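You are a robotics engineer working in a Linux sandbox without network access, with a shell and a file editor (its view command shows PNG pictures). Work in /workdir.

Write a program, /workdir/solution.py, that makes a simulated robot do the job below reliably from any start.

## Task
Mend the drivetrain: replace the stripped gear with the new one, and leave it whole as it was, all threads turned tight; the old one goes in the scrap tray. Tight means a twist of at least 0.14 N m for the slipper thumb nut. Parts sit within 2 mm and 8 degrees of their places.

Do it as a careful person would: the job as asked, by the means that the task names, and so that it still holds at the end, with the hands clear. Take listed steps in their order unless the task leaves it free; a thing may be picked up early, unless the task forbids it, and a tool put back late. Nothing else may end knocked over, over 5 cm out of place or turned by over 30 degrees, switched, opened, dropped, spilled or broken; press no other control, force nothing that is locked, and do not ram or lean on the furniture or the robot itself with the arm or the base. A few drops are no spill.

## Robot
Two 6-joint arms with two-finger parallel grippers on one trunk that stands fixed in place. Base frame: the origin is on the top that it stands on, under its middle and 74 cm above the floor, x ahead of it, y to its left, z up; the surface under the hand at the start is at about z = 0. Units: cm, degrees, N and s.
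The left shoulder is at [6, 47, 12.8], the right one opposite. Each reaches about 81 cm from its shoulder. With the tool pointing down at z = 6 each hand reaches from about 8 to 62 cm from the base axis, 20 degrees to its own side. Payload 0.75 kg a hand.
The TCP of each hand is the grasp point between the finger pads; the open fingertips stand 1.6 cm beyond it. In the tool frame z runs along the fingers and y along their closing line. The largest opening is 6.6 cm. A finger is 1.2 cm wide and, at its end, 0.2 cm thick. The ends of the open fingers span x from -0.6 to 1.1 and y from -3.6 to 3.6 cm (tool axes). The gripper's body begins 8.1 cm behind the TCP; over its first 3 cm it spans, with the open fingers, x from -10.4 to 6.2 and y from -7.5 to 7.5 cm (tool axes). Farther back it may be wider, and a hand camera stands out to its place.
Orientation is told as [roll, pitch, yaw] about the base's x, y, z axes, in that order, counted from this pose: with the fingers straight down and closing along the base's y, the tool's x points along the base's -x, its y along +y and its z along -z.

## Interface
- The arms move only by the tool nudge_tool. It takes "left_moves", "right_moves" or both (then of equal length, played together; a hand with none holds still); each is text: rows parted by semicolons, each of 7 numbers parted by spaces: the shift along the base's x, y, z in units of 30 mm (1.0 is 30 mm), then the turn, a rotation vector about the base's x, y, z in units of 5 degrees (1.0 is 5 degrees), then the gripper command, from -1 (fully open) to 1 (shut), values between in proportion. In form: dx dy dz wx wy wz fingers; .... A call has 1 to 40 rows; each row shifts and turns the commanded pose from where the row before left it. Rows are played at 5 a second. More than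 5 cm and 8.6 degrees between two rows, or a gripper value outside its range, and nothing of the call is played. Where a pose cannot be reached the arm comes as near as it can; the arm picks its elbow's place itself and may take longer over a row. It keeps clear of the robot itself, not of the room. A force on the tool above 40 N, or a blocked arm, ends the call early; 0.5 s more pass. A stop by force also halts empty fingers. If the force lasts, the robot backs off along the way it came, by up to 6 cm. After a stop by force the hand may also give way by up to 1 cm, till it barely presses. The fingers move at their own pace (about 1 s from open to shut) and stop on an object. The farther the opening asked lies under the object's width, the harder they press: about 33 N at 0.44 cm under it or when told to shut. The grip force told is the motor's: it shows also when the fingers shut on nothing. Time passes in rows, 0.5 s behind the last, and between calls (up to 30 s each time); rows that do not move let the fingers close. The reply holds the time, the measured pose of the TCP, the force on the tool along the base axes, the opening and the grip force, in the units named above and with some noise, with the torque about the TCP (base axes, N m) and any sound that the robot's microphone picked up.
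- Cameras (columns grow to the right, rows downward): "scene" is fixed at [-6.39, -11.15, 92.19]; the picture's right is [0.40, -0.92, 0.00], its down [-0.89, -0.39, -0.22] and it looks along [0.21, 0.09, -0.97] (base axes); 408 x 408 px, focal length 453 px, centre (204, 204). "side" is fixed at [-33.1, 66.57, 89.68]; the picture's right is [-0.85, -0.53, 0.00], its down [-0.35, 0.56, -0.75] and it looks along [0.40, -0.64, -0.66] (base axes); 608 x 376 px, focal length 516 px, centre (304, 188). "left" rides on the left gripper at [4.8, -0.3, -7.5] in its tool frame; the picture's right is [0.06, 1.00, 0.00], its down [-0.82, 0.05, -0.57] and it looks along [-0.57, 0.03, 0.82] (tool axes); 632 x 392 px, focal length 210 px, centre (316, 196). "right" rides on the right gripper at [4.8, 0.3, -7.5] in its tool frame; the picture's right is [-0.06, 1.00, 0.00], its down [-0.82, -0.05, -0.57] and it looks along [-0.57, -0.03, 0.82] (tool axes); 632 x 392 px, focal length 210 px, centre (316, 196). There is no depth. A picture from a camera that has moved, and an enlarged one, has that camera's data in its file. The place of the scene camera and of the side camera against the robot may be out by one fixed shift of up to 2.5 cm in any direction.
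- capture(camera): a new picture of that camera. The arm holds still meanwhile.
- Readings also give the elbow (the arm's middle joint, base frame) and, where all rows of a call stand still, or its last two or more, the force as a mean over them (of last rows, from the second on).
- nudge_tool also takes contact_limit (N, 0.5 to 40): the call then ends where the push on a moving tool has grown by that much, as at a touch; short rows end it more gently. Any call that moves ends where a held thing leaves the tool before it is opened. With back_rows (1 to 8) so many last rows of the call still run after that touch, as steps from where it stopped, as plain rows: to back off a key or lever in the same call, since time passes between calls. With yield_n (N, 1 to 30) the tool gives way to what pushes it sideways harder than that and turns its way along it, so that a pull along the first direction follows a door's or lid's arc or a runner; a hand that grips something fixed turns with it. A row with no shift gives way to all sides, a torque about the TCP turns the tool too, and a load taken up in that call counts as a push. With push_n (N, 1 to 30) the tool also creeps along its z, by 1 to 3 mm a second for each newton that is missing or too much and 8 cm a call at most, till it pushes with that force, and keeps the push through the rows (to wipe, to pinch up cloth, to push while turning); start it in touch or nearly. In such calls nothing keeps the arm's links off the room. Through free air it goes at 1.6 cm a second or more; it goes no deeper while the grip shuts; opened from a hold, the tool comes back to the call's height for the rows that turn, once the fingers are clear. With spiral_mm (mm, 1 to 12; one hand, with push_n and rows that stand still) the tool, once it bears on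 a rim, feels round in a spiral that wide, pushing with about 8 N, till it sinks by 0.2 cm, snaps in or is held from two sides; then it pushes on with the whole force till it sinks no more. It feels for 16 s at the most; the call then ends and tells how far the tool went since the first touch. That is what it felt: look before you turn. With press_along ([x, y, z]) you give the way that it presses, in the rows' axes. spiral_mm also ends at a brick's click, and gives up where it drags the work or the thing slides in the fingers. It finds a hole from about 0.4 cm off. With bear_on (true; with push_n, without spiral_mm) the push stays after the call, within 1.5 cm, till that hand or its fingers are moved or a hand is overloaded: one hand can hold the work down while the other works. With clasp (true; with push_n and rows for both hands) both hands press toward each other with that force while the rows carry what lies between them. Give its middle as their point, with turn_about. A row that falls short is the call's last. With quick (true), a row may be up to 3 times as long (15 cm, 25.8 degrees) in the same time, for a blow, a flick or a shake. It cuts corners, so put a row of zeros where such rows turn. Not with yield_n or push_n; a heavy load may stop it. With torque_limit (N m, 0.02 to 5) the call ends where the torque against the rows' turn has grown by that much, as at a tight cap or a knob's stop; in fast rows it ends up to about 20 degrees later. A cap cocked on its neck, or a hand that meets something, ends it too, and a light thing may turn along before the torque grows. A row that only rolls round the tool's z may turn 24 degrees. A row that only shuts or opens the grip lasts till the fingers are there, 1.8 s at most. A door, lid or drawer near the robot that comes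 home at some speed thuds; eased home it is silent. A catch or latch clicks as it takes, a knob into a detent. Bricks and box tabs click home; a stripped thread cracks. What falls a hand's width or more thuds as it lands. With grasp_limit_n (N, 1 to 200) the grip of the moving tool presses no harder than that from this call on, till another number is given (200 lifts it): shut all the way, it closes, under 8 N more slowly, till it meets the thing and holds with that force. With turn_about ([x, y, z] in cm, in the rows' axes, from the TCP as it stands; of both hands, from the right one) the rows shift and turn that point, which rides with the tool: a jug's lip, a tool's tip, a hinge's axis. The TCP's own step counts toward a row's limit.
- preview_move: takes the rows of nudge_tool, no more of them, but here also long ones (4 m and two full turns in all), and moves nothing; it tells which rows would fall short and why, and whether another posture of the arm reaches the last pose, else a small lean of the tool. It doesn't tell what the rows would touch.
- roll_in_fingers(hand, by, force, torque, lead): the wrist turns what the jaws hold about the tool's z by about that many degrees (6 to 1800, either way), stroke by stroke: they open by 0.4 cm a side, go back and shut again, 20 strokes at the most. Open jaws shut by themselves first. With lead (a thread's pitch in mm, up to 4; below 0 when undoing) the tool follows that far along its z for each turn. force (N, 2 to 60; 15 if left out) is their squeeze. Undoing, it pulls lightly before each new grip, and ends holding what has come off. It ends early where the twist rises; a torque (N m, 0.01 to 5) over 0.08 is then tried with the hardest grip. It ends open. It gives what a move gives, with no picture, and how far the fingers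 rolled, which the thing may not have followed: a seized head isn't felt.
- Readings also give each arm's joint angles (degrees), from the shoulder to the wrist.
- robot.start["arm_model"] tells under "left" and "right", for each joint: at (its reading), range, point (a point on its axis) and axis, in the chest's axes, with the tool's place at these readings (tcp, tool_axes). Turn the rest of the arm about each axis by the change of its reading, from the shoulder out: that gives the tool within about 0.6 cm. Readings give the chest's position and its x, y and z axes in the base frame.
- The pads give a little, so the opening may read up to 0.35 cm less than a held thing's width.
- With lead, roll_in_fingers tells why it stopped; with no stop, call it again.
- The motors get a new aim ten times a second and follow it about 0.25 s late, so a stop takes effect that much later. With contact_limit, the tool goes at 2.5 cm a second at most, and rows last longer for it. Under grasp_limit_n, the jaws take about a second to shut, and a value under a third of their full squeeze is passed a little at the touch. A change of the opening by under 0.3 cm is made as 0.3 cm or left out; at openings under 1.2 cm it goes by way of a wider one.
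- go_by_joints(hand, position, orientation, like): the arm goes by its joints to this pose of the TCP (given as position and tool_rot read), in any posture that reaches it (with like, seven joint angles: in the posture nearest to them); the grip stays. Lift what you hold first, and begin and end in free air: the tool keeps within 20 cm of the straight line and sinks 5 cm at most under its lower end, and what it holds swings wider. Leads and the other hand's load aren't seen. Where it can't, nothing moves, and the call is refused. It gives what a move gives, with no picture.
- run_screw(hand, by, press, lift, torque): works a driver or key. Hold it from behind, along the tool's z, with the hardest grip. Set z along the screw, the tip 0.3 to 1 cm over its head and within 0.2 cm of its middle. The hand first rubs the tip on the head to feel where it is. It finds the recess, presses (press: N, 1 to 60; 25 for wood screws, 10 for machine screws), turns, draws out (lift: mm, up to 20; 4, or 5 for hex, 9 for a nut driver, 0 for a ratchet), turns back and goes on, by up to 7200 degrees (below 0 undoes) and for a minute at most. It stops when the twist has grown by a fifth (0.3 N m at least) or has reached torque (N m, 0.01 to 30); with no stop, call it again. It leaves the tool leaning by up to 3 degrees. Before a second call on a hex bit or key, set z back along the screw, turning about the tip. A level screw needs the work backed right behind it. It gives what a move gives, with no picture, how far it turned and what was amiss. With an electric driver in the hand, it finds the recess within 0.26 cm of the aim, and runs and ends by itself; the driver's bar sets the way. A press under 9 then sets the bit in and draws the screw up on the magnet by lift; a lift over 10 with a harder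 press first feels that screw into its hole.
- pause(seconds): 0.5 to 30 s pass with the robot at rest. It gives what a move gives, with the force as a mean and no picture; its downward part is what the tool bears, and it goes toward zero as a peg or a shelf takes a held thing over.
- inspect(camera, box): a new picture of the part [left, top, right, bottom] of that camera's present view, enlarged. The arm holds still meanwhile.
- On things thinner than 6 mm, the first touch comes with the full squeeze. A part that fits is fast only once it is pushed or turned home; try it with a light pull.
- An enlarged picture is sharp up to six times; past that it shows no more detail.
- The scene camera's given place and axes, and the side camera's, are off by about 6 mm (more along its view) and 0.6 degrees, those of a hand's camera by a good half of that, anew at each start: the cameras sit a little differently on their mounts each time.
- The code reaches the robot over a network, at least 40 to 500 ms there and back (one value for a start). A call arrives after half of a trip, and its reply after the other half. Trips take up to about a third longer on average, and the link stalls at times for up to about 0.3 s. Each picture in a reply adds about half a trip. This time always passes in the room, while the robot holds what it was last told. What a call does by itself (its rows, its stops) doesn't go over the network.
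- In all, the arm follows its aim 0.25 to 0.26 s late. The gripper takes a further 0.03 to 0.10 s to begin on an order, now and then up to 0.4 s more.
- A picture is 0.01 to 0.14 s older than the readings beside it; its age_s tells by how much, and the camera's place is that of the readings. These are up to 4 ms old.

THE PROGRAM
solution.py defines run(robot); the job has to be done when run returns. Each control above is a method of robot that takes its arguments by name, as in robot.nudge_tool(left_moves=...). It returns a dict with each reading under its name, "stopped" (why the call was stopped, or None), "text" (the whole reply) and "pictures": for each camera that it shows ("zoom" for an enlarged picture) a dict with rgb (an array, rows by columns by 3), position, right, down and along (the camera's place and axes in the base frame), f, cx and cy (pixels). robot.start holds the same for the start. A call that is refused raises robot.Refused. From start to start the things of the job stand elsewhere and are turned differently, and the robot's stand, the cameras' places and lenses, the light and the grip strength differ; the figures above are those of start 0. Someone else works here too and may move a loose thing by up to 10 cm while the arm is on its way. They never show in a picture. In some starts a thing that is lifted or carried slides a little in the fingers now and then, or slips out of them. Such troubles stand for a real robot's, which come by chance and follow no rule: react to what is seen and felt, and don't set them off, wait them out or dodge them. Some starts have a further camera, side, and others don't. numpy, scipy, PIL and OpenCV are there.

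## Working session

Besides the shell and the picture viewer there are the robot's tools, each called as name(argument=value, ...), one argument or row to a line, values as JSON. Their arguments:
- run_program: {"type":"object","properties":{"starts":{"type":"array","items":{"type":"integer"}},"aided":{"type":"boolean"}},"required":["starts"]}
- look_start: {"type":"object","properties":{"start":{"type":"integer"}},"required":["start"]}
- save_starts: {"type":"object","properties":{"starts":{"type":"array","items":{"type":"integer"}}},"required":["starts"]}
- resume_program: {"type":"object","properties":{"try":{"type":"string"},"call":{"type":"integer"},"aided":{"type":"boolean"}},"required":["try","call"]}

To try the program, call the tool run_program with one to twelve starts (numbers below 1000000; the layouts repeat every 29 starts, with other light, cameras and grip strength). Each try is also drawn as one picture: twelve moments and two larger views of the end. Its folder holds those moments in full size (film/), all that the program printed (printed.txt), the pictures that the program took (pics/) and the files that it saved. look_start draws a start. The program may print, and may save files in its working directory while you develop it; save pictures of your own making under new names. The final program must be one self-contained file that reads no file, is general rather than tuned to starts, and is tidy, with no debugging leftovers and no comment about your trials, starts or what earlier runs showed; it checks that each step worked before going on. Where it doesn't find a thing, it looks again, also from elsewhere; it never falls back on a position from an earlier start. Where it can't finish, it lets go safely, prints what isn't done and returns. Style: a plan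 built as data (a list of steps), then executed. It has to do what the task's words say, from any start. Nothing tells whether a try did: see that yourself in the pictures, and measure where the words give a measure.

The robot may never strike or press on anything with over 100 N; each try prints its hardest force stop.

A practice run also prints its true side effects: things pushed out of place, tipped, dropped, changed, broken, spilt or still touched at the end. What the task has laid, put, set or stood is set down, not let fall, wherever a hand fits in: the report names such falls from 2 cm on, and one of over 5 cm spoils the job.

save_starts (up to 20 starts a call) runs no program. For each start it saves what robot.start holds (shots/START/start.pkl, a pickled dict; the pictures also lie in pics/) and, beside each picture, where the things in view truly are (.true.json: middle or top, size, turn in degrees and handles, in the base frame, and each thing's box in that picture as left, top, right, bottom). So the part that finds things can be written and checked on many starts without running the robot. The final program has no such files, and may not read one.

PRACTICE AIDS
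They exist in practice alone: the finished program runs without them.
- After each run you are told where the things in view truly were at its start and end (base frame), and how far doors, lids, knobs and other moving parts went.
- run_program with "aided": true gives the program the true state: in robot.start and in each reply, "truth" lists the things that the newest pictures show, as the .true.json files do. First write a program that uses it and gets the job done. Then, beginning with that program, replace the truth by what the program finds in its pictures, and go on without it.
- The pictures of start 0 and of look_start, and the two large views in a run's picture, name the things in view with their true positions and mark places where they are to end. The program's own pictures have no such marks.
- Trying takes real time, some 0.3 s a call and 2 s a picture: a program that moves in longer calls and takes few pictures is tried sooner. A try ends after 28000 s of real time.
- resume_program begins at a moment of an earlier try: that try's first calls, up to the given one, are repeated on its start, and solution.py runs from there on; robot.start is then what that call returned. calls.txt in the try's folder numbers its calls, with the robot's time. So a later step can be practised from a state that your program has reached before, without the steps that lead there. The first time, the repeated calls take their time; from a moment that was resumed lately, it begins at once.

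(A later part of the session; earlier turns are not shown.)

```bash
cd /workdir; cat src/60_job.py; cat dev/build.sh dev/e.py dev/dbg.py
```

```text
# ------------------------------------------------------------------------------------------ the job

NUT_PINCH, GEAR_PINCH = 1.1, 0.6  # how far above their undersides the parts are pinched
LIGHT_GRIP, FIRM_GRIP = 4, 30  # N; the light one lifts the nut, but slides off before it lifts the motor unit
OFFSETS = [(0, 0), (0, 0)] + [tuple(0.12 * normal) for normal in circle(1, 6)[1]]  # aims at a fit, in turn
AROUND = (MOTOR, MOTOR_BOX), (TRAY, TRAY_BOX)

Stroke = namedtuple("Stroke", "lean first last")  # the hand's lean on the nut, and its least and greatest yaw


def gear_yaws(hand, motor):
    """The yaws at which both fingers on the fitted gear stay clear of the pinion, the clearest first."""
    yaws = [wrapped(yaw_of(motor) + half + off) for off in (0, -12, 12, -24, 24, -36, 36) for half in (0, 180)]
    return [yaw for yaw in yaws if abs(yaw - 30 * hand.sign) < 90]


class Repair(Bench):
    """The steps of the job.  Each checks its own outcome and raises Trouble if it fell short."""

    def __init__(self, robot):
        super().__init__(robot)
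        self.stroke = None
        self.undone = 0.0  # turns of the nut from its seat

    @property
    def motor(self):
        return self.at[MOTOR.name]

    def seat_cameras(self):
        for hand in (self.left, self.right):
            self.travel(hand, (18, 22 * hand.sign, 23), -45 * hand.sign, 0)
            hand.pictures.append(self.robot.capture(camera=hand.side)["pictures"][hand.side])
            self.retire(hand)
            if not hand.seat_camera():
                raise Trouble(f"the {hand.side} camera does not show its fingertips")

    def survey(self):
        """Finds the motor unit, the tray, and the leaflet that stands close behind them."""
        hand = self.right
        self.find(hand, MOTOR)
        if not self.see(hand, TRAY):
            self.find(hand, TRAY)
        self.travel(hand, (26, -4, 24), 0, 0)
        leaflet = find_leaflet(hand.look())
        if leaflet is None:
            self.retire(hand)
            picture = self.robot.capture(camera="scene")["pictures"]["scene"]
            leaflet = find_leaflet(View(picture, told_camera(picture)))
        if leaflet is not None:
            self.at[LEAFLET.name] = leaflet

    def plan_stroke(self, motor):
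        """A long turn of the right hand on the nut, at no more lean than that needs."""
        strokes, place = [], apply(motor, (NUT_SEAT + NUT_PINCH) * UP)
        for lean in FINE_LEANS:
            eases = {yaw: self.ease(self.right, Grip(place, yaw, lean)) for yaw in range(-90, 31, 5)}
            for least in (0.0, -0.4, -0.8):
                runs = [list(run) for easy, run in groupby(eases, lambda yaw: eases[yaw] > least) if easy]
                yaws = max(runs, key=len, default=[0])
                strokes.append((min(yaws[-1] - yaws[0], 85) - lean + 70 * least, Stroke(lean, yaws[0], yaws[-1])))
        self.stroke = max(strokes)[1]
        if self.stroke.last - self.stroke.first < 30:
            raise Trouble("the nut is out of reach")
        return self.stroke

    def nut_grip(self, motor, end):
        stroke = self.plan_stroke(motor)
        return Grip(apply(motor, (NUT_SEAT + NUT_PINCH) * UP), getattr(stroke, end), stroke.lean)

    def grip_fitted_nut(self, end, squeeze=SQUEEZE):
        """Grips the nut on the stud, with the hand at one end of its stroke."""
        hand = self.right
        near = self.stroke and norm(hand.place - apply(self.motor, NUT_SEAT * UP)) < 4
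        if near:
            hand.twist(getattr(self.stroke, end) - hand.yaw)
        if not (near and self.see(hand, MOTOR) and norm(self.motor[:2, 3] - hand.place[:2]) < 1.0):
            self.approach(hand, MOTOR, lambda motor: self.nut_grip(motor, end), [(1.8, 0.15)])
        nut = self.motor @ pose(place=(NUT_SEAT + PITCH * np.clip(self.undone, 0, THREAD_TURNS)) * UP)
        hand.go(reaching(apply(nut, NUT_PINCH * UP), getattr(self.stroke, end), self.stroke.lean), 0.15)
        self.grasp(hand, NUT, nut, squeeze)

    def turn_nut(self, yaw):
        """Turns the gripped nut till the hand has that yaw."""
        start = self.right.yaw
        stopped = self.right.twist(yaw - start)
        self.undone += (self.right.yaw - start) / 360
        return not stopped

    def nut_comes_away(self):
        """Lifts the hand with a light grip: a free nut comes along, one on its thread stays behind."""
        hand = self.right
        hand.set_gap(0, grasp_limit_n=LIGHT_GRIP)
        hand.rise(1.7, 0.35)
        hand.set_gap(0, grasp_limit_n=SQUEEZE)
        return hand.gap > NUT_RADIUS

    def unscrew_nut(self):
        hand = self.right
        hand.set_gap(gap_for(NUT))
        while self.undone < 2 * THREAD_TURNS:
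            self.grip_fitted_nut("first", FIRM_GRIP if self.undone < 0.5 else SQUEEZE)
            self.turn_nut(self.stroke.last)
            if self.undone > THREAD_TURNS - 1 and self.nut_comes_away():
                return self.check_load(hand)
            self.let_go(hand)
        raise Trouble("the nut does not come off")

    def set_nut_aside(self):
        hand = self.right
        self.travel(hand, (25, -30, 19), 0, 0)
        spots = [(spot, room) for spot, room in bare_spots(hand.look(), (24, -27)) if room > 2.5][:40]
        if not spots:
            raise Trouble("there is no room for the nut")
        grips = [(Grip(spot + NUT_PINCH * UP, -yaw, hand.lean), room) for spot, room in spots for yaw in YAWS]
        grip = max(grips, key=lambda choice: self.ease(hand, choice[0], *AROUND) + 0.05 * min(choice[1], 5))[0]
        self.travel(hand, [*grip.place[:2], 7], grip.yaw)
        self.set_down(hand, np.r_[grip.place[:2], self.at[TRAY.name][2, 3]])

    def take_old_gear(self):
        hand, tray = self.right, apply(self.at[TRAY.name], UP)

        def grip_on(motor):
            return self.easiest(hand, [[Grip(apply(motor, (GEAR_SEAT + GEAR_PINCH) * UP), yaw, lean), Grip(tray, -YAWS[0], lean)]
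                                       for yaw in gear_yaws(hand, motor) for lean in LEANS])

        hand.set_gap(WIDEST)
        self.approach(hand, MOTOR, grip_on, [(2.5, 0.2), (0, 0.15)])
        self.grasp(hand, OLD_GEAR, self.motor @ pose(place=GEAR_SEAT * UP))
        hand.rise(2.4, 0.25)
        self.check_load(hand)

    def scrap_old_gear(self):
        hand = self.right

        def grip_on(tray):
            return self.easiest(hand, [[Grip(apply(tray, UP), -yaw, hand.lean)] for yaw in YAWS])

        tray = self.approach(hand, TRAY, grip_on, [(7, 0.6)])
        self.set_down(hand, apply(tray, TRAY_FLOOR * UP) + hand.pose[:3, 2] * [2, 2, 0])
        self.retire(hand)

    def take_new_gear(self):
        hand = self.left
        motor = self.find(hand, MOTOR)

        def grip_on(gear):
            offset = wrapped(yaw_of(gear) - yaw_of(motor), 60)
            return self.easiest(hand, [
                [Grip(apply(gear, GEAR_PINCH * UP), yaw + offset + sixth, lean), Grip(apply(motor, NUT_SEAT * UP), yaw, lean)]
                for yaw in gear_yaws(hand, motor) for lean in FINE_LEANS for sixth in (0, -60, 60)], *AROUND)

        self.find(hand, NEW_GEAR)
        self.pick(hand, NEW_GEAR, grip_on)

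    def over_shaft(self, hand, height, offset):
        """The hand's pose with the held part on the shaft's axis at that height, a bore square to the hub."""
        part, seat = hand.load
        yaw = yaw_of(hand.pose @ seat)
        yaw += 0 if part is NUT else wrapped(yaw_of(self.motor) - yaw, 60)
        return upright(apply(self.motor, (*offset, height)), yaw) @ inv(seat)

    def height_on_shaft(self, hand, offset=(0, 0)):
        """How far the held part's underside is beside the shaft's axis, and how high."""
        place = apply(inv(self.motor), (hand.pose @ hand.load.seat)[:3, 3])
        return norm(place[:2] - offset), place[2]

    def centre_on_shaft(self, hand, height, within, offset=(0, 0)):
        """Steers the held part onto the shaft's axis till a new look finds it that close."""
        for _ in range(4):
            hand.go(self.over_shaft(hand, height, offset), 0.8 * within, 0.5, 6)
            self.check_load(hand)
            if not self.see(hand, MOTOR):
                raise Trouble("the motor unit is out of sight")
            beside, reached = self.height_on_shaft(hand, offset)
            if beside < within and abs(reached - height) < 0.25:
                break
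        return self.over_shaft(hand, height, offset)

    def fit_new_gear(self):
        hand = self.left
        bore = yaw_of(hand.pose @ hand.load.seat) - hand.yaw

        def grip_on(motor):
            yaws = [wrapped(yaw_of(motor) - bore + sixth) for sixth in range(0, 360, 60)]
            clear = sorted((yaw for yaw in yaws if abs(wrapped(yaw - yaw_of(motor), 180)) < 45), key=abs)
            return self.easiest(hand, [[Grip(apply(motor, NUT_SEAT * UP), yaw, hand.lean)] for yaw in clear])

        self.approach(hand, MOTOR, grip_on, [])
        self.check_load(hand)
        self.centre_on_shaft(hand, STUD_TOP + 0.6, 0.15)
        for offset in OFFSETS:
            hand.sink(self.centre_on_shaft(hand, BOSS_TOP + 0.45, 0.06, offset), 2.0)
            if self.height_on_shaft(hand)[1] < GEAR_SEAT + 0.4:
                self.let_go(hand)
                hand.rise(3.0, 0.75)
                self.see(hand, MOTOR), self.see(hand, NEW_GEAR)
                print("GEAR", show(inv(self.motor) @ self.at[NEW_GEAR.name]))
                return
        raise Trouble("the new gear does not go onto the hub")

    def take_nut(self):
        self.retire(self.left)
        hand, lean = self.right, self.plan_stroke(self.motor).lean

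        def grip_on(nut):
            return self.easiest(hand, [[Grip(apply(nut, NUT_PINCH * UP), -yaw, lean)] for yaw in YAWS], *AROUND)

        self.pick(hand, NUT, grip_on)

    def start_nut(self):
        hand = self.right
        self.approach(hand, MOTOR, lambda motor: self.nut_grip(motor, "last")._replace(lean=hand.lean), [])
        self.check_load(hand)
        for offset in OFFSETS:
            self.centre_on_shaft(hand, STUD_TOP + 0.9, 0.15)
            hand.sink(self.centre_on_shaft(hand, STUD_TOP + 0.45, 0.06, offset), 1.0)
            self.undone = THREAD_TURNS
            self.turn_nut(self.stroke.first)
            if not self.nut_comes_away():
                return self.let_go(hand)
            hand.twist(self.stroke.last - hand.yaw)
        raise Trouble("the nut does not catch its thread")

    def tighten_nut(self):
        """Turns the nut down by steps, till the twist stands well above that of the idle turns."""
        hand, idle, strain = self.right, [], 0.0
        while self.undone > -2:
            near = self.undone < 0.6
            self.grip_fitted_nut("last", FIRM_GRIP if near else SQUEEZE)
            usual = np.polyfit(*np.transpose(idle), 2) if len(idle) > 12 else None
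            count = int(np.ceil((self.stroke.last - self.stroke.first) / (8 if near else 30)))
            for yaw in np.linspace(self.stroke.last, self.stroke.first, count + 1)[1:]:
                turned = self.turn_nut(yaw)
                twist = hand.reply["right_moment"][2]
                if not near:
                    idle.append((yaw, twist))
                if usual is not None:
                    strain = max(0.0, 0.85 * strain + twist - np.polyval(usual, yaw) - 0.08)
                    if near or strain > 0.05: print("T %.2f %.0f %.2f %.2f" % (self.undone, yaw, twist - np.polyval(usual, yaw), strain), hand.gap, truths(NAMES[:2]))
                if strain > 0.35 or not turned:
                    break
            self.let_go(hand)
            if strain > 0.35:
                hand.rise(3.0)
                self.see(hand, MOTOR), self.see(hand, NUT)
                print("NUT", show(inv(self.motor) @ self.at[NUT.name]))
                return self.retire(hand)
        raise Trouble("the nut does not come tight")


#!/bin/bash
# build.sh [experiment.py]: library + debug helpers + experiment -> solution.py ; also dev/lib.py
cd /workdir
cat src/[1-8]*.py dev/dbg.py > dev/lib.py
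if [ -n "$1" ]; then cat dev/lib.py "$1" > solution.py; fi
def run(robot):
    instrument(); VERBOSE[0] = 2
    job = Repair(Spy(robot))
    steps(job, ['seat_cameras', 'survey', 'unscrew_nut', 'set_nut_aside', 'take_old_gear', 'scrap_old_gear', 'take_new_gear', 'fit_new_gear', 'take_nut', 'start_nut', 'tighten_nut'])
import pickle, sys, time, traceback
np.set_printoptions(suppress=True, linewidth=200, precision=3)
_N = [0]; CALLS = [0]; VERBOSE = [1]; LAST = {}
def truth(reply, name):
    return next((t for t in reply.get('truth', []) if t['name'] == name), None)
def keep(view, tag, **extra):
    _N[0] += 1
    d = dict(rgb=view.rgb.astype(np.uint8), f=view.f, cx=view.centre[0], cy=view.centre[1], camera=view.camera, blockers=view.blockers, **extra)
    pickle.dump(d, open('v%03d_%s.pkl' % (_N[0], tag), 'wb'))
    cv2.imwrite('v%03d_%s.jpg' % (_N[0], tag), d['rgb'][..., ::-1])
    return view
def unkeep(path):
    d = pickle.load(open(path, 'rb')); v = View(d, d['camera'], d['blockers']); v.extra = d; return v
def overlay(view, shape, frame, k=1.5, im=None):
    im = cv2.resize(view.rgb.astype(np.uint8), None, fx=k, fy=k, interpolation=cv2.INTER_CUBIC) if im is None else im
    m = match_outline(view, shape, frame, 3.0)
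    if m:
        pts, edges, nor, met = m; uv = view.project(apply(frame, pts)); e = ((uv - edges) * nor).sum(1)
        for u, o, r in zip(uv, met, e):
            cv2.circle(im, tuple(np.clip(u * k, -9999, 9999).astype(int).tolist()), 1, (0, 255, 0) if o and abs(r) < 1.2 else (255, 255, 0) if o else (255, 0, 255), -1)
    return im
def show(f): return '%s lean %s yaw %.1f' % (f[:3, 3].round(2), (-turn_vector(levelling(f))[:2]).round(1), yaw_of(f))
NAMES = ['motor unit', 'slipper thumb nut', 'stripped gear', 'new gear']
SHOWN = {}
def truths(names=NAMES):
    out = []
    for n in names:
        t = truth(LAST, n)
        if t:
            s = '%s%s y%.0f t%s' % (n[:3], t['centre'], t['yaw'], t['tilt'])
            if SHOWN.get(n) != s: out.append(s)
            SHOWN[n] = s
    return ' '.join(out)
class Spy:
    def __init__(self, robot): self._r, self.start, self.Refused = robot, robot.start, robot.Refused
    def __getattr__(self, name):
        def call(**k):
            r = getattr(self._r, name)(**k); CALLS[0] += 1; LAST.update(r)
            if r.get('stopped') or r.get('sound') or 'out of reach' in r.get('text', '') or 'sound' in r.get('text', ''):
                print('  !! c%d' % CALLS[0], r.get('stopped'), r.get('sound'), [l[:200] for l in r['text'].split('\n') if 'reach' in l or 'sound' in l])
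            return r
        return call
def stamp(): return 'c%d t%.0f' % (CALLS[0], LAST.get('time_s', 0))
def brief(h, tag=''):
    r = h.reply
    print(stamp(), tag, h.side[0], h.place, 'yaw %.1f lean %.1f J1 %.1f' % (h.yaw, h.lean, h.joints[0]), 'F', np.round(r[h.side + '_ft_force']), 'Mz', r[h.side + '_moment'][2], 'gap', h.gap, truths())
def wrap(cls, name, after):
    old = getattr(cls, name)
    def new(self, *a, **k):
        c0 = CALLS[0]; out = old(self, *a, **k); after(self, a, k, out, CALLS[0] - c0); return out
    setattr(cls, name, new)
def instrument():
    global refine, detect
    wrap(Hand, 'look', lambda h, a, k, v, n: keep(v, h.side[0] + ('z' if a else 'w'), tool=h.pose, truth=LAST.get('truth'), gap=h.gap))
    wrap(Hand, 'go', lambda h, a, k, ok, n: (n and VERBOSE[0]) and print('   go', h.side[0], a[0][:3, 3].round(1), 'in', a[1] if len(a) > 1 else 1, 'n', n, '' if ok else 'FAILED', h.error_to(a[0]).round(2)))
    wrap(Hand, 'set_gap', lambda h, a, k, o, n: VERBOSE[0] > 1 and brief(h, 'gap'))
    wrap(Bench, 'see', lambda b, a, k, o, n: print('  see v%03d' % _N[0], a[0].side[0], a[1].name, ('WIDE ' if n > 1 else '') + (show(b.at[a[1].name]) + ' share %.2f %d' % LAST['fit'][1:] if o else 'NONE'), 'tilt', turn_vector(a[0].tilt)[:2].round(1)))
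    wrap(Bench, 'check_load', lambda b, a, k, o, n: print('  load v%03d' % _N[0], a[0].load.thing.name, held(a[0]), 'share %.2f %d' % LAST['fit'][1:], 'gap', a[0].gap, truths()))
    wrap(Bench, 'grasp', lambda b, a, k, o, n: print('  grasp', a[1].name, held(a[0]), 'gap', a[0].gap))
    wrap(Hand, 'sink', lambda h, a, k, o, n: brief(h, 'sank %.2f in %d' % (o, n)))
    wrap(Hand, 'rise', lambda h, a, k, o, n: VERBOSE[0] and brief(h, 'rise %.2f' % a[0]))
    wrap(Hand, 'advance', lambda h, a, k, o, n: VERBOSE[0] > 1 and sys._getframe(2).f_code.co_name == 'sink' and brief(h, 'step %.2f' % a[0][2]))
    wrap(Hand, 'twist', lambda h, a, k, o, n: VERBOSE[0] and brief(h, 'twist %.0f' % a[0]))
    wrap(Repair, 'survey', lambda b, a, k, o, n: print('LEAFLET', show(b.at['leaflet']) if 'leaflet' in b.at else None))
    wrap(Repair, 'plan_stroke', lambda b, a, k, o, n: print('  stroke', tuple(o)))
    wrap(Bench, 'easiest', lambda b, a, k, o, n: sys._getframe(2).f_code.co_name == 'grip_on' and print('  grip', o.place.round(1), round(o.yaw), round(o.lean), 'ease %.2f' % b.ease(a[0], o, *a[2:])))
    old_refine, old_detect = refine, detect
    def refine(*a, **k):
        f = old_refine(*a, **k)
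        if f: LAST['fit'] = f
        return f
    def detect(*a, **k):
        f = old_detect(*a, **k)
        if f: LAST['fit'] = f
        return f
def save(job, tag):
    d = {k: v for k, v in job.__dict__.items() if k not in ('left', 'right', 'robot')}
    d['stroke'] = job.stroke and tuple(job.stroke)
    for h in (job.left, job.right):
        d[h.side] = {k: v for k, v in h.__dict__.items() if k not in ('robot', 'load')}
        d[h.side]['load'] = h.load and (h.load.thing.name, h.load.seat)
    pickle.dump(dict(job=d, calls=CALLS[0], n=_N[0]), open(tag + '.state', 'wb')); print('=====', tag, stamp(), truths())
def load(robot, path):
    d = pickle.load(open(path, 'rb')); CALLS[0] = d['calls']; job = Repair.__new__(Repair); spy = Spy(robot)
    for k, v in d['job'].items():
        if k in ('left', 'right'):
            h = Hand.__new__(Hand); h.__dict__.update(v); h.robot = spy
            if h.load: h.load = Load({t.name: t for t in (NUT, NEW_GEAR, OLD_GEAR)}[h.load[0]], h.load[1])
            v = h
        setattr(job, k, Stroke(*v) if k == 'stroke' and v else v)
    job.robot = spy
    return job
def held(h): return show(pose(turn([0, 0, -h.yaw])) @ shifted(h.pose @ h.load.seat, -h.place))

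def steps(job, names):
    for name in names:
        try: getattr(job, name)()
        except Trouble as e:
            print('TROUBLE', name, e); save(job, 'trouble'); break
        except Exception:
            traceback.print_exc(file=sys.stdout); break
        save(job, name)
    print('.' * 1500)
def cut(s): return s
def resume(robot, path, call):
    job = load(robot, path); CALLS[0] = call; LAST.update(robot.start)
    for h in (job.left, job.right): h.read(robot.start)
    return job
```

run_program(
  starts=[0,15,21,5,10,16],
  aided=true,
)

```text
start 0: the program ran to its end; ended at 424 s after 295 calls; force stops 0; side effects: sp nut is still touched; picture: runs/031_start0/film.png
truly, at the start (base frame, cm): motor unit middle [19.8, -2.2, 4.5], turned -69.0 degrees; new gear middle [18.2, 19.0, 1.9], turned -96.0 degrees; slipper thumb nut middle [19.3, -0.7, 9.2], turned -69.0 degrees; stripped gear middle [19.3, -0.7, 8.0], turned -69.0 degrees; scrap top [16.3, -24.1, 0.4], turned -67.0 degrees; leaflet middle [43.0, 0.1, 13.3], turned -78.0 degrees; spares board middle [15.7, 19.2, 1.0], turned -96.0 degrees; scrap tray middle [16.3, -24.1, 1.4], turned -67.0 degrees; orange phase lead middle [40.4, -45.9, 1.0]; orange bullet plug middle [49.6, -43.7, 1.3], turned -90.0 degrees; second lead board middle [42.8, -45.9, 0.4], turned -90.0 degrees; orange bullet plug middle [49.6, -48.1, 1.3], turned -90.0 degrees; blue phase lead middle [40.4, 41.7, 1.0]; blue bullet plug middle [49.5, 39.5, 1.3], turned -90.0 degrees; blue bullet plug middle [49.5, 43.9, 1.3], turned -90.0 degrees; first lead board middle [42.8, 46.2, 0.4], turned -90.0 degrees
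truly, at the end (base frame, cm): motor unit middle [19.8, -2.2, 4.5], turned -69.0 degrees; new gear middle [19.3, -0.8, 8.0], turned -68.0 degrees; slipper thumb nut middle [19.2, -0.8, 10.6], turned 10.0 degrees; stripped gear middle [15.8, -24.4, 0.9], turned -42.0 degrees; scrap top [16.2, -24.6, 0.4], turned -67.0 degrees; leaflet middle [43.0, 0.1, 13.3], turned -78.0 degrees; spares board middle [15.7, 19.2, 1.0], turned -96.0 degrees; scrap tray middle [16.2, -24.6, 1.4], turned -67.0 degrees; blue phase lead middle [40.4, 41.7, 1.0]; first lead board middle [42.8, 46.2, 0.4], turned -90.0 degrees; yellow phase lead middle [40.3, 50.7, 1.0]; blue bullet plug middle [49.5, 39.5, 1.3], turned -90.0 degrees; blue bullet plug middle [49.5, 43.9, 1.3], turned -90.0 degrees; yellow bullet plug middle [49.5, 48.5, 1.3], turned -90.0 degrees
.9, -35.5, 0.7] y-54 t0
  grasp nut [ 0.04 -0.03 -1.  ] lean [-0.5 -0.5] yaw 23.4 gap 2.08
c286 t414 rise 1.50 r [ 24.182 -34.969   2.752] yaw -20.0 lean 20.4 J1 19.3 F [-1. -0. -8.] Mz -0.04 gap 2.08 sli[24.2, -35.5, 2.3] y-54 t1
  load v060 nut [ 0.06 -0.01 -1.  ] lean [-0.2 -1.5] yaw 23.3 share 0.97 61 gap 2.08 
===== take_nut c287 t414 
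  stroke (20, -90, 30)
c288 t416 rise 10.75 r [ 24.428 -34.857  13.473] yaw -19.8 lean 20.7 J1 19.3 F [ 0.  1. -8.] Mz -0.04 gap 1.98 sli[24.7, -35.4, 12.9] y-37 t2
   go r [19.4 -1.  14.5] in 1.0 n 2  [-0.31  0.   -0.   -0.08  0.18  0.43]
  see v062 r motor unit WIDE [18.63 -0.33  0.2 ] lean [-0.  0.] yaw -69.0 share 0.96 125 tilt [-2.7 -2.2]
  load v063 nut [ 0.13 -0.01 -1.1 ] lean [-1.1  0.6] yaw 23.2 share 0.77 47 gap 1.98 sli[20.1, -1.6, 12.9] y10 t3
   go r [18.8 -0.2 12.3] in 0.12 n 1  [ 0.09 -0.01  0.07  0.31 -0.1   0.18]
TROUBLE start_nut the nut is not where it should be in the fingers
===== trouble c295 t424 sli[19.2, -0.8, 10.6] y10 t3
............................................................................................................................................................................................................................................................................................................................................................................................................................................................................................................................................................................................................................................................................................................................................................................................................................................................................................................................................................................................................................................................................................................................................................................................................................................................................................................................................................................................................................................................................................................................................................

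start 15: the program ran to its end; ended at 970 s after 609 calls; force stops 1, the hardest at 41 N; side effects: none; picture: runs/031_start15/film.png
truly, at the start (base frame, cm): motor unit middle [11.7, -4.4, 4.5], turned -87.0 degrees; new gear middle [11.0, 16.1, 1.9], turned -79.0 degrees; slipper thumb nut middle [11.6, -2.8, 9.2], turned -87.0 degrees; stripped gear middle [11.6, -2.8, 8.0], turned -87.0 degrees; scrap top [10.8, -25.8, 0.4], turned -118.0 degrees; leaflet middle [36.4, -8.6, 13.3], turned -80.0 degrees; spares board middle [8.5, 15.6, 1.0], turned -79.0 degrees; scrap tray middle [10.8, -25.8, 1.4], turned -118.0 degrees; orange phase lead middle [35.4, -50.9, 1.0]; orange bullet plug middle [44.6, -48.7, 1.3], turned -90.0 degrees; second lead board middle [37.8, -50.9, 0.4], turned -90.0 degrees; orange bullet plug middle [44.6, -53.1, 1.3], turned -90.0 degrees; blue phase lead middle [35.4, 36.7, 1.0]
truly, at the end (base frame, cm): motor unit middle [12.6, -5.3, 4.5], turned -97.0 degrees; new gear middle [12.8, -3.7, 8.0], turned -37.0 degrees; slipper thumb nut middle [12.8, -3.7, 9.2], turned -107.0 degrees; stripped gear middle [9.8, -26.1, 0.9], turned -54.0 degrees; scrap top [10.5, -26.4, 0.4], turned -118.0 degrees; scrap tray middle [10.5, -26.4, 1.4], turned -118.0 degrees; blue phase lead middle [35.4, 36.7, 1.0]; first lead board middle [37.8, 41.2, 0.4], turned -90.0 degrees; leaflet middle [36.4, -8.6, 13.3], turned -80.0 degrees; spares board middle [8.5, 15.7, 1.0], turned -78.0 degrees; orange phase lead middle [35.4, -50.9, 1.0]; second lead board middle [37.8, -50.9, 0.4], turned -90.0 degrees; orange bullet plug middle [44.6, -48.7, 1.3], turned -90.0 degrees; orange bullet plug middle [44.6, -53.1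, 1.3], turned -90.0 degrees
5] yaw 14.5 lean 27.8 J1 70.9 F [ 6. 18.  1.] Mz 0.24 gap 1.93 sli[12.8, -3.7, 9.2] y-94 t0
T -0.14 14 0.10 0.02 1.93 
c602 t959 twist -8 r [12.843 -3.873  9.651] yaw 6.7 lean 27.8 J1 70.3 F [ 6. 19.  0.] Mz 0.35 gap 1.93 sli[12.8, -3.7, 9.2] y-101 t0
T -0.17 6 0.21 0.15 1.93 
c603 t961 twist -8 r [12.803 -3.867  9.619] yaw -1.4 lean 27.8 J1 69.7 F [ 6. 18. -1.] Mz 0.45 gap 1.95 sli[12.8, -3.7, 9.2] y-107 t0
T -0.19 -2 0.31 0.36 1.95 
c604 t962 gap r [12.875 -3.874  9.768] yaw -3.3 lean 26.8 J1 69.6 F [ 4. 14. -3.] Mz 0.02 gap 3.95 
c605 t964 rise 3.00 r [12.97  -3.846 12.52 ] yaw -3.1 lean 27.0 J1 69.4 F [-0.  1. -7.] Mz -0.1 gap 3.95 
  see v112 r motor unit [12.86 -3.92 -0.04] lean [-0.  0.] yaw -100.2 share 1.00 146 tilt [ 1.9 -0.1]
  see v113 r nut [12.86 -3.9   8.46] lean [ 0.4 -0.4] yaw -132.3 share 0.96 77 tilt [ 1.9 -0.1]
NUT [-0.03 -0.    8.5 ] lean [0.3 0.5] yaw -32.1
   go r [ 22.  -32.   23.1] in 1.0 n 2  [-0.05 -0.09  0.29  0.6  -0.4  -0.58]
===== tighten_nut c609 t970 
............................................................................................................................................................................................................................................................................................................................................................................................................................................................................................................................................................................................................................................................................................................................................................................................................................................................................................................................................................................................................................................................................................................................................................................................................................................................................................................................................................................................................................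................................................................................................................................

start 21: the program ran to its end; ended at 333 s after 195 calls; force stops 2, the hardest at 46 N; side effects: sp nut is still touched; picture: runs/031_start21/film.png
truly, at the start (base frame, cm): motor unit middle [14.2, -1.4, 4.5], turned -69.0 degrees; new gear middle [13.2, 22.5, 1.9], turned -108.0 degrees; slipper thumb nut middle [13.7, 0.1, 9.2], turned -69.0 degrees; stripped gear middle [13.7, 0.1, 8.0], turned -69.0 degrees; scrap top [9.8, -25.2, 0.4], turned -87.0 degrees; leaflet middle [37.4, -4.8, 13.3], turned -90.0 degrees; spares board middle [10.8, 23.3, 1.0], turned -108.0 degrees; scrap tray middle [9.8, -25.2, 1.4], turned -87.0 degrees; blue bullet plug middle [44.5, 39.5, 1.3], turned -90.0 degrees; blue phase lead middle [35.4, 41.7, 1.0]; orange bullet plug middle [44.5, -43.7, 1.3], turned -90.0 degrees; orange phase lead middle [35.3, -45.9, 1.0]; second lead board middle [37.8, -45.9, 0.4], turned -90.0 degrees; blue bullet plug middle [44.5, 43.9, 1.3], turned -90.0 degrees; first lead board middle [37.8, 46.2, 0.4], turned -90.0 degrees; orange bullet plug middle [44.5, -48.1, 1.3], turned -90.0 degrees
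truly, at the end (base frame, cm): motor unit middle [14.2, -1.4, 4.5], turned -69.0 degrees; new gear middle [13.2, 22.5, 1.9], turned -108.0 degrees; slipper thumb nut middle [24.1, -32.8, 0.7], turned -45.0 degrees; stripped gear middle [13.6, 0.1, 8.0], turned -69.0 degrees; scrap top [9.8, -25.2, 0.4], turned -87.0 degrees; orange phase lead middle [35.3, -45.9, 1.0]; scrap tray middle [9.8, -25.2, 1.4], turned -87.0 degrees; second lead board middle [37.8, -45.9, 0.4], turned -90.0 degrees; orange bullet plug middle [44.5, -48.1, 1.3], turned -90.0 degrees; spares board middle [10.8, 23.3, 1.0], turned -108.0 degrees; blue phase lead middle [35.4, 41.7, 1.0]; first lead board middle [37.8, 46.2, 0.4], turned -90.0 degrees; leaflet middle [37.4, -4.8, 13.3], turned -90.0 degrees; yellow phase lead middle [35.3, 50.7, 1.0]; blue bullet plug middle [44.5, 39.5, 1.3], turned -90.0 degrees; blue bullet plug middle [44.5, 43.9, 1.3], turned -90.0 degrees
 sli[13.8, 0.5, 13.6] y1 t1
   go r [ 25.  -30.   20.1] in 1.0 n 1  [ 0.31  0.27 -0.84 -1.49 -0.08 -0.65]
   go r [ 24.5 -33.2  14.5] in 1.0 n 1  [-0.17  0.12  0.06 -0.79  0.38 -0.04]
   go r [ 24.5 -33.2   8. ] in 1.0 n 1  [ 0.11 -0.22 -0.02 -0.19 -0.71  0.03]
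  load v032 nut [-0.02 -0.04 -0.88] lean [-1.3  0.4] yaw -1.5 share 0.89 71 gap 1.96 sli[23.9, -32.6, 7.0] y-44 t1
  !! c194 stopped in row 4 (right hand): the force on the tool passed its limit at 40 N (the readings are from after the stop); the commanded pose is now the measured one None []
  !! c195 stopped in row 1 (right hand): the force on the tool passed its limit at 46 N (the readings are from after the stop); the commanded pose is now the measured one None []
TROUBLE set_nut_aside the right hand is held up: stopped in row 1 (right hand): the force on the tool passed its limit at 46 N (the readings are from after the stop); the commanded pose is now the measured one
===== trouble c195 t333 sli[24.1, -32.8, 0.7] y-45 t0
............................................................................................................................................................................................................................................................................................................................................................................................................................................................................................................................................................................................................................................................................................................................................................................................................................................................................................................................................................................................................................................................................................................................................................................................................................................................................................................................................................................................................................................................................................................................................................

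start 5: the program ran to its end; ended at 279 s after 162 calls; force stops 2, the hardest at 61 N; side effects: sp nut is still touched; picture: runs/031_start5/film.png
truly, at the start (base frame, cm): motor unit middle [15.3, -6.5, 4.5], turned -83.0 degrees; new gear middle [10.5, 14.8, 1.9], turned -92.0 degrees; slipper thumb nut middle [15.1, -4.9, 9.2], turned -83.0 degrees; stripped gear middle [15.1, -4.9, 8.0], turned -83.0 degrees; scrap top [12.7, -26.9, 0.4], turned -105.0 degrees; leaflet middle [36.0, -3.9, 13.3], turned -94.0 degrees; orange bullet plug middle [44.5, -48.7, 1.3], turned -90.0 degrees; orange phase lead middle [35.3, -50.9, 1.0]; second lead board middle [37.8, -50.9, 0.4], turned -90.0 degrees; orange bullet plug middle [44.5, -53.1, 1.3], turned -90.0 degrees; spares board middle [8.0, 14.9, 1.0], turned -92.0 degrees; scrap tray middle [12.7, -26.9, 1.4], turned -105.0 degrees; blue phase lead middle [35.4, 36.7, 1.0]
truly, at the end (base frame, cm): motor unit middle [15.3, -6.5, 4.5], turned -83.0 degrees; new gear middle [10.5, 14.8, 1.9], turned -92.0 degrees; slipper thumb nut middle [24.0, -35.1, 0.7], turned -119.0 degrees; stripped gear middle [15.1, -4.9, 8.0], turned -83.0 degrees; scrap top [12.7, -26.9, 0.4], turned -105.0 degrees; scrap tray middle [12.7, -26.9, 1.4], turned -105.0 degrees; orange phase lead middle [35.3, -50.9, 1.0]; second lead board middle [37.8, -50.9, 0.4], turned -90.0 degrees; orange bullet plug middle [44.5, -48.7, 1.3], turned -90.0 degrees; blue phase lead middle [35.4, 36.7, 1.0]; orange bullet plug middle [44.5, -53.1, 1.3], turned -90.0 degrees; yellow phase lead middle [35.3, 45.7, 1.0]; first lead board middle [37.8, 41.2, 0.4], turned -90.0 degrees; blue bullet plug middle [44.5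, 34.5, 1.3], turned -90.0 degrees; spares board middle [8.0, 14.9, 1.0], turned -92.0 degrees; blue bullet plug middle [44.5, 38.9, 1.3], turned -90.0 degrees
957  23.32 ] yaw 0.2 lean 20.2 J1 41.1 F [-1. -0. -6.] Mz 0.01 gap 2.09 sli[25.4, -30.2, 23.0] y-93 t21
   go r [ 24.4 -35.1  24.5] in 1.0 n 1  [-0.11 -0.14 -0.37 -0.6   0.29  0.22]
   go r [ 24.4 -35.1   8. ] in 1.0 n 1  [ 0.31 -0.04 -0.18  0.07 -0.35 -0.18]
  load v027 nut [ 0.01 -0.   -1.01] lean [-0.1 -0.8] yaw -5.0 share 0.99 79 gap 2.09 sli[23.7, -35.1, 6.8] y-112 t1
  !! c161 stopped in row 4 (right hand): the force on the tool passed its limit at 47 N (the readings are from after the stop); the commanded pose is now the measured one None []
  !! c162 stopped in row 1 (right hand): the force on the tool passed its limit at 61 N (the readings are from after the stop); the commanded pose is now the measured one None []
TROUBLE set_nut_aside the right hand is held up: stopped in row 1 (right hand): the force on the tool passed its limit at 61 N (the readings are from after the stop); the commanded pose is now the measured one
===== trouble c162 t279 sli[24.0, -35.1, 0.7] y-119 t1
.........................................................................................................................................................................................................................................................................................................................................................................................................................................................................................................................................................................................................................................................................................................................................................................................................................................................................................................................................................................................................................................................................................................................................................................................................................................................................................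...................................................................................................................................................................................................................................................................

start 10: the program ran to its end; ended at 263 s after 143 calls; force stops 0; side effects: sp nut is still touched; picture: runs/031_start10/film.png
truly, at the start (base frame, cm): motor unit middle [15.2, -5.7, 4.5], turned -114.0 degrees; new gear middle [18.1, 22.2, 1.9], turned -94.0 degrees; slipper thumb nut middle [15.9, -4.3, 9.2], turned -114.0 degrees; stripped gear middle [15.9, -4.3, 8.0], turned -114.0 degrees; scrap top [14.2, -25.8, 0.4], turned -104.0 degrees; leaflet middle [41.8, 1.6, 13.3], turned -73.0 degrees; scrap tray middle [14.2, -25.8, 1.4], turned -104.0 degrees; orange phase lead middle [40.3, -45.9, 1.0]; second lead board middle [42.8, -45.9, 0.4], turned -90.0 degrees; orange bullet plug middle [49.5, -43.7, 1.3], turned -90.0 degrees; spares board middle [15.6, 22.4, 1.0], turned -94.0 degrees; orange bullet plug middle [49.5, -48.1, 1.3], turned -90.0 degrees; blue phase lead middle [40.4, 41.7, 1.0]; blue bullet plug middle [49.5, 39.5, 1.3], turned -90.0 degrees
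truly, at the end (base frame, cm): motor unit middle [15.2, -5.7, 4.5], turned -114.0 degrees; new gear middle [18.1, 22.2, 1.9], turned -94.0 degrees; slipper thumb nut middle [16.1, -4.0, 11.4], turned -35.0 degrees; stripped gear middle [15.9, -4.3, 8.0], turned -114.0 degrees; scrap top [14.2, -25.8, 0.4], turned -104.0 degrees; scrap tray middle [14.2, -25.8, 1.4], turned -104.0 degrees; leaflet middle [41.8, 1.6, 13.3], turned -73.0 degrees; spares board middle [15.6, 22.4, 1.0], turned -94.0 degrees; blue phase lead middle [40.4, 41.7, 1.0]; first lead board middle [42.8, 46.2, 0.4], turned -90.0 degrees; yellow phase lead middle [40.3, 50.7, 1.0]; blue bullet plug middle [49.5, 39.5, 1.3], turned -90.0 degrees; blue bullet plug middle [49.5, 43.9, 1.3], turned -90.0 degrees; yellow bullet plug middle [49.5, 48.5, 1.3], turned -90.0 degrees; yellow bullet plug middle [49.5, 52.9, 1.3], turned -90.0 degrees
693] yaw -90.0 lean 19.5 J1 73.0 F [ 4. 12.  0.] Mz 0.01 gap 4.0 
  see v023 r motor unit [15.99 -4.47  0.1 ] lean [-0. -0.] yaw -117.0 share 1.00 175 tilt [-0.1 -2.2]
   go r [16.  -4.9 11.2] in 0.15 n 1  [0.02 0.07 0.07 0.34 0.01 0.28]
c138 t255 gap r [16.004 -4.478 10.035] yaw -90.3 lean 19.8 J1 73.3 F [1. 2. 4.] Mz 0.09 gap 1.96 
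  grasp nut [-0.   -0.02 -0.95] lean [ 0. -0.] yaw -26.6 gap 1.96
c139 t259 twist 120 r [15.971 -4.369 10.198] yaw 29.4 lean 19.8 J1 69.5 F [ -5. -13.  -0.] Mz -0.1 gap 1.96 sli[15.9, -4.2, 9.7] y-35 t2
c140 t260 gap r [15.97  -4.361 10.199] yaw 29.8 lean 19.8 J1 69.6 F [ -6. -13.  -0.] Mz -0.08 gap 2.0 
c141 t262 rise 1.70 r [16.129 -4.24  11.699] yaw 29.8 lean 19.8 J1 69.4 F [ 2.  5. -5.] Mz 0.01 gap 2.0 sli[16.1, -4.1, 11.2] y-35 t2
c142 t263 gap r [16.169 -4.166 11.898] yaw 29.8 lean 19.8 J1 69.3 F [ 4.  8. -2.] Mz 0.03 gap 1.96 sli[16.1, -4.0, 11.4] y-35 t2
TROUBLE unscrew_nut the nut is not where it should be in the fingers
===== trouble c143 t263 
............................................................................................................................................................................................................................................................................................................................................................................................................................................................................................................................................................................................................................................................................................................................................................................................................................................................................................................................................................................................................................................................................................................................................................................................................................................................................................................................................................................................................................................................................................................................................................

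start 16: the program ran to its end; ended at 372 s after 198 calls; force stops 2, the hardest at 57 N; side effects: sp nut is still touched; picture: runs/031_start16/film.png
truly, at the start (base frame, cm): motor unit middle [22.8, -1.6, 4.5], turned -87.0 degrees; new gear middle [18.1, 22.4, 1.9], turned -105.0 degrees; slipper thumb nut middle [22.7, 0.0, 9.2], turned -87.0 degrees; stripped gear middle [22.7, 0.0, 8.0], turned -87.0 degrees; scrap top [13.0, -23.5, 0.4], turned -84.0 degrees; leaflet middle [42.6, 0.6, 13.3], turned -85.0 degrees; spares board middle [15.7, 23.1, 1.0], turned -105.0 degrees; scrap tray middle [13.0, -23.5, 1.4], turned -84.0 degrees; blue phase lead middle [40.4, 41.7, 1.0]; blue bullet plug middle [49.5, 39.5, 1.3], turned -90.0 degrees; first lead board middle [42.8, 46.2, 0.4], turned -90.0 degrees; blue bullet plug middle [49.5, 43.9, 1.3], turned -90.0 degrees; orange phase lead middle [40.4, -45.9, 1.0]; orange bullet plug middle [49.6, -43.7, 1.3], turned -90.0 degrees; second lead board middle [42.8, -45.9, 0.4], turned -90.0 degrees; yellow phase lead middle [40.3, 50.7, 1.0]
truly, at the end (base frame, cm): motor unit middle [22.8, -1.6, 4.5], turned -87.0 degrees; new gear middle [18.1, 22.4, 1.9], turned -105.0 degrees; slipper thumb nut middle [26.0, -19.2, 0.7], turned -86.0 degrees; stripped gear middle [22.7, 0.0, 8.0], turned -94.0 degrees; scrap top [13.0, -23.5, 0.4], turned -84.0 degrees; scrap tray middle [13.0, -23.5, 1.4], turned -84.0 degrees; spares board middle [15.7, 23.1, 1.0], turned -105.0 degrees; leaflet middle [42.6, 0.6, 13.3], turned -85.0 degrees; orange phase lead middle [40.4, -45.9, 1.0]; blue phase lead middle [40.4, 41.7, 1.0]; second lead board middle [42.8, -45.9, 0.4], turned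 -90.0 degrees; orange bullet plug middle [49.6, -43.7, 1.3], turned -90.0 degrees; first lead board middle [42.8, 46.2, 0.4], turned -90.0 degrees; yellow phase lead middle [40.3, 50.7, 1.0]; blue bullet plug middle [49.5, 39.5, 1.3], turned -90.0 degrees; orange bullet plug middle [49.6, -48.1, 1.3], turned -90.0 degrees
sli[22.8, 0.4, 12.1] y-63 t0
   go r [ 25.  -30.   20.1] in 1.0 n 2  [ 0.02  0.04  0.2   0.47 -0.2  -0.25]
   go r [ 26.4 -19.1  14.5] in 1.0 n 1  [-0.23 -0.08  0.22  0.38  0.42 -0.14]
   go r [ 26.4 -19.1   8. ] in 1.0 n 1  [ 0.09  0.16 -0.04 -0.01 -0.18  0.14]
  load v031 nut [ 0.07 -0.01 -0.87] lean [-0.2 -0.9] yaw 1.9 share 0.88 57 gap 1.95 sli[26.0, -19.1, 6.1] y-85 t1
  !! c196 stopped in row 1 (right hand): the force on the tool passed its limit at 57 N (the readings are from after the stop); the commanded pose is now the measured one None []
  !! c198 stopped in row 1 (right hand): the force on the tool passed its limit at 55 N (the readings are from after the stop); the commanded pose is now the measured one None []
TROUBLE set_nut_aside the right hand is held up: stopped in row 1 (right hand): the force on the tool passed its limit at 55 N (the readings are from after the stop); the commanded pose is now the measured one
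===== trouble c198 t372 sli[26.0, -19.1, 0.7] y-86 t0
............................................................................................................................................................................................................................................................................................................................................................................................................................................................................................................................................................................................................................................................................................................................................................................................................................................................................................................................................................................................................................................................................................................................................................................................................................................................................................................................................................................................................................................................................................................................................................
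```

```bash
cd /workdir; for s in 21 5 16; do echo "--- $s"; grep -E "LEAFLET|tray|=====" runs/031_start$s/printed.txt | cut -c1-220 | head -12; done; echo; tail -12 runs/031_start0/printed.txt | cut -c1-220; ls runs/031_start0 | tail -20
```

```text
--- 21
===== seat_cameras c8 t10 mot[14.2, -1.4, 4.5] y-69 t0 sli[13.7, 0.1, 9.2] y-69 t0 str[13.7, 0.1, 8.0] y-69 t0 new[13.2, 22.5, 1.9] y-108 t0
  see v002 r scrap tray [  9.42 -24.36  -2.35] lean [ 0. -0.] yaw 4.1 share 0.86 112 tilt [0.  1.6]
LEAFLET [29.25 -1.5   0.  ] lean [-0. -0.] yaw -2.0
===== survey c14 t16 
===== unscrew_nut c187 t322 
===== trouble c195 t333 sli[24.1, -32.8, 0.7] y-45 t0
--- 5
===== seat_cameras c8 t10 mot[15.3, -6.5, 4.5] y-83 t0 sli[15.1, -4.9, 9.2] y-83 t0 str[15.1, -4.9, 8.0] y-83 t0 new[10.5, 14.8, 1.9] y-92 t0
  see v002 r scrap tray [ 11.95 -25.96  -2.65] lean [ 0. -0.] yaw 163.3 share 0.81 105 tilt [-0.5 -0.7]
LEAFLET [26.5  -4.25  0.  ] lean [-0. -0.] yaw -4.0
===== survey c13 t16 
===== unscrew_nut c152 t266 
===== trouble c162 t279 sli[24.0, -35.1, 0.7] y-119 t1
--- 16
===== seat_cameras c8 t11 mot[22.8, -1.6, 4.5] y-87 t0 sli[22.7, 0.0, 9.2] y-87 t0 str[22.7, 0.0, 8.0] y-87 t0 new[18.1, 22.4, 1.9] y-105 t0
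  see v002 r scrap tray [ 12.94 -23.9   -1.75] lean [-0.  0.] yaw 7.5 share 0.86 112 tilt [-0.2 -4.1]
LEAFLET [32.75  5.    0.  ] lean [-0. -0.] yaw 6.0
===== survey c14 t19 
===== unscrew_nut c187 t356 
===== trouble c198 t372 sli[26.0, -19.1, 0.7] y-86 t0

c286 t414 rise 1.50 r [ 24.182 -34.969   2.752] yaw -20.0 lean 20.4 J1 19.3 F [-1. -0. -8.] Mz -0.04 gap 2.08 sli[24.2, -35.5, 2.3] y-54 t1
  load v060 nut [ 0.06 -0.01 -1.  ] lean [-0.2 -1.5] yaw 23.3 share 0.97 61 gap 2.08 
===== take_nut c287 t414 
  stroke (20, -90, 30)
c288 t416 rise 10.75 r [ 24.428 -34.857  13.473] yaw -19.8 lean 20.7 J1 19.3 F [ 0.  1. -8.] Mz -0.04 gap 1.98 sli[24.7, -35.4, 12.9] y-37 t2
   go r [19.4 -1.  14.5] in 1.0 n 2  [-0.31  0.   -0.   -0.08  0.18  0.43]
  see v062 r motor unit WIDE [18.63 -0.33  0.2 ] lean [-0.  0.] yaw -69.0 share 0.96 125 tilt [-2.7 -2.2]
  load v063 nut [ 0.13 -0.01 -1.1 ] lean [-1.1  0.6] yaw 23.2 share 0.77 47 gap 1.98 sli[20.1, -1.6, 12.9] y10 t3
   go r [18.8 -0.2 12.3] in 0.12 n 1  [ 0.09 -0.01  0.07  0.31 -0.1   0.18]
TROUBLE start_nut the nut is not where it should be in the fingers
===== trouble c295 t424 sli[19.2, -0.8, 10.6] y10 t3
............................................................................................................................................................................................................................
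v055_lz.jpg
v055_lz.pkl
v056_rz.jpg
v056_rz.pkl
v057_rz.jpg
v057_rz.pkl
v058_rz.jpg
v058_rz.pkl
v059_rz.jpg
v059_rz.pkl
v060_rz.jpg
v060_rz.pkl
v061_rz.jpg
v061_rz.pkl
v062_rw.jpg
v062_rw.pkl
v063_rz.jpg
v063_rz.pkl
v064_rz.jpg
v064_rz.pkl
```

```bash
cd /workdir; cat dev/mont.py; ls runs/031_start10/*.jpg | tail -2; python3 dev/mont.py dev/m.png 2 1.0 runs/031_start0/v063_rz.jpg runs/031_start0/v064_rz.jpg runs/031_start10/v024_rz.jpg runs/031_start21/v002_rw.jpg runs/031_start5/v002_rw.jpg runs/031_start16/v002_rw.jpg
```

```text
import sys
from PIL import Image, ImageDraw
def mont(out,files,cols=2,scale=1.0,label=True):
    ims=[Image.open(f).convert('RGB') for f in files]
    if scale!=1: ims=[i.resize((int(i.width*scale),int(i.height*scale)),Image.LANCZOS) for i in ims]
    w=max(i.width for i in ims);h=max(i.height for i in ims)
    rows=(len(ims)+cols-1)//cols
    M=Image.new('RGB',(w*cols,h*rows))
    for k,i in enumerate(ims):
        if label: ImageDraw.Draw(i).text((2,2),'/'.join(files[k].split('/')[-3:]),fill=(255,255,0))
        M.paste(i,(k%cols*w,k//cols*h))
    M.save(out)
if __name__=='__main__':
    mont(sys.argv[1],sys.argv[4:],int(sys.argv[2]),float(sys.argv[3]))
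runs/031_start10/v023_rz.jpg
runs/031_start10/v024_rz.jpg
```

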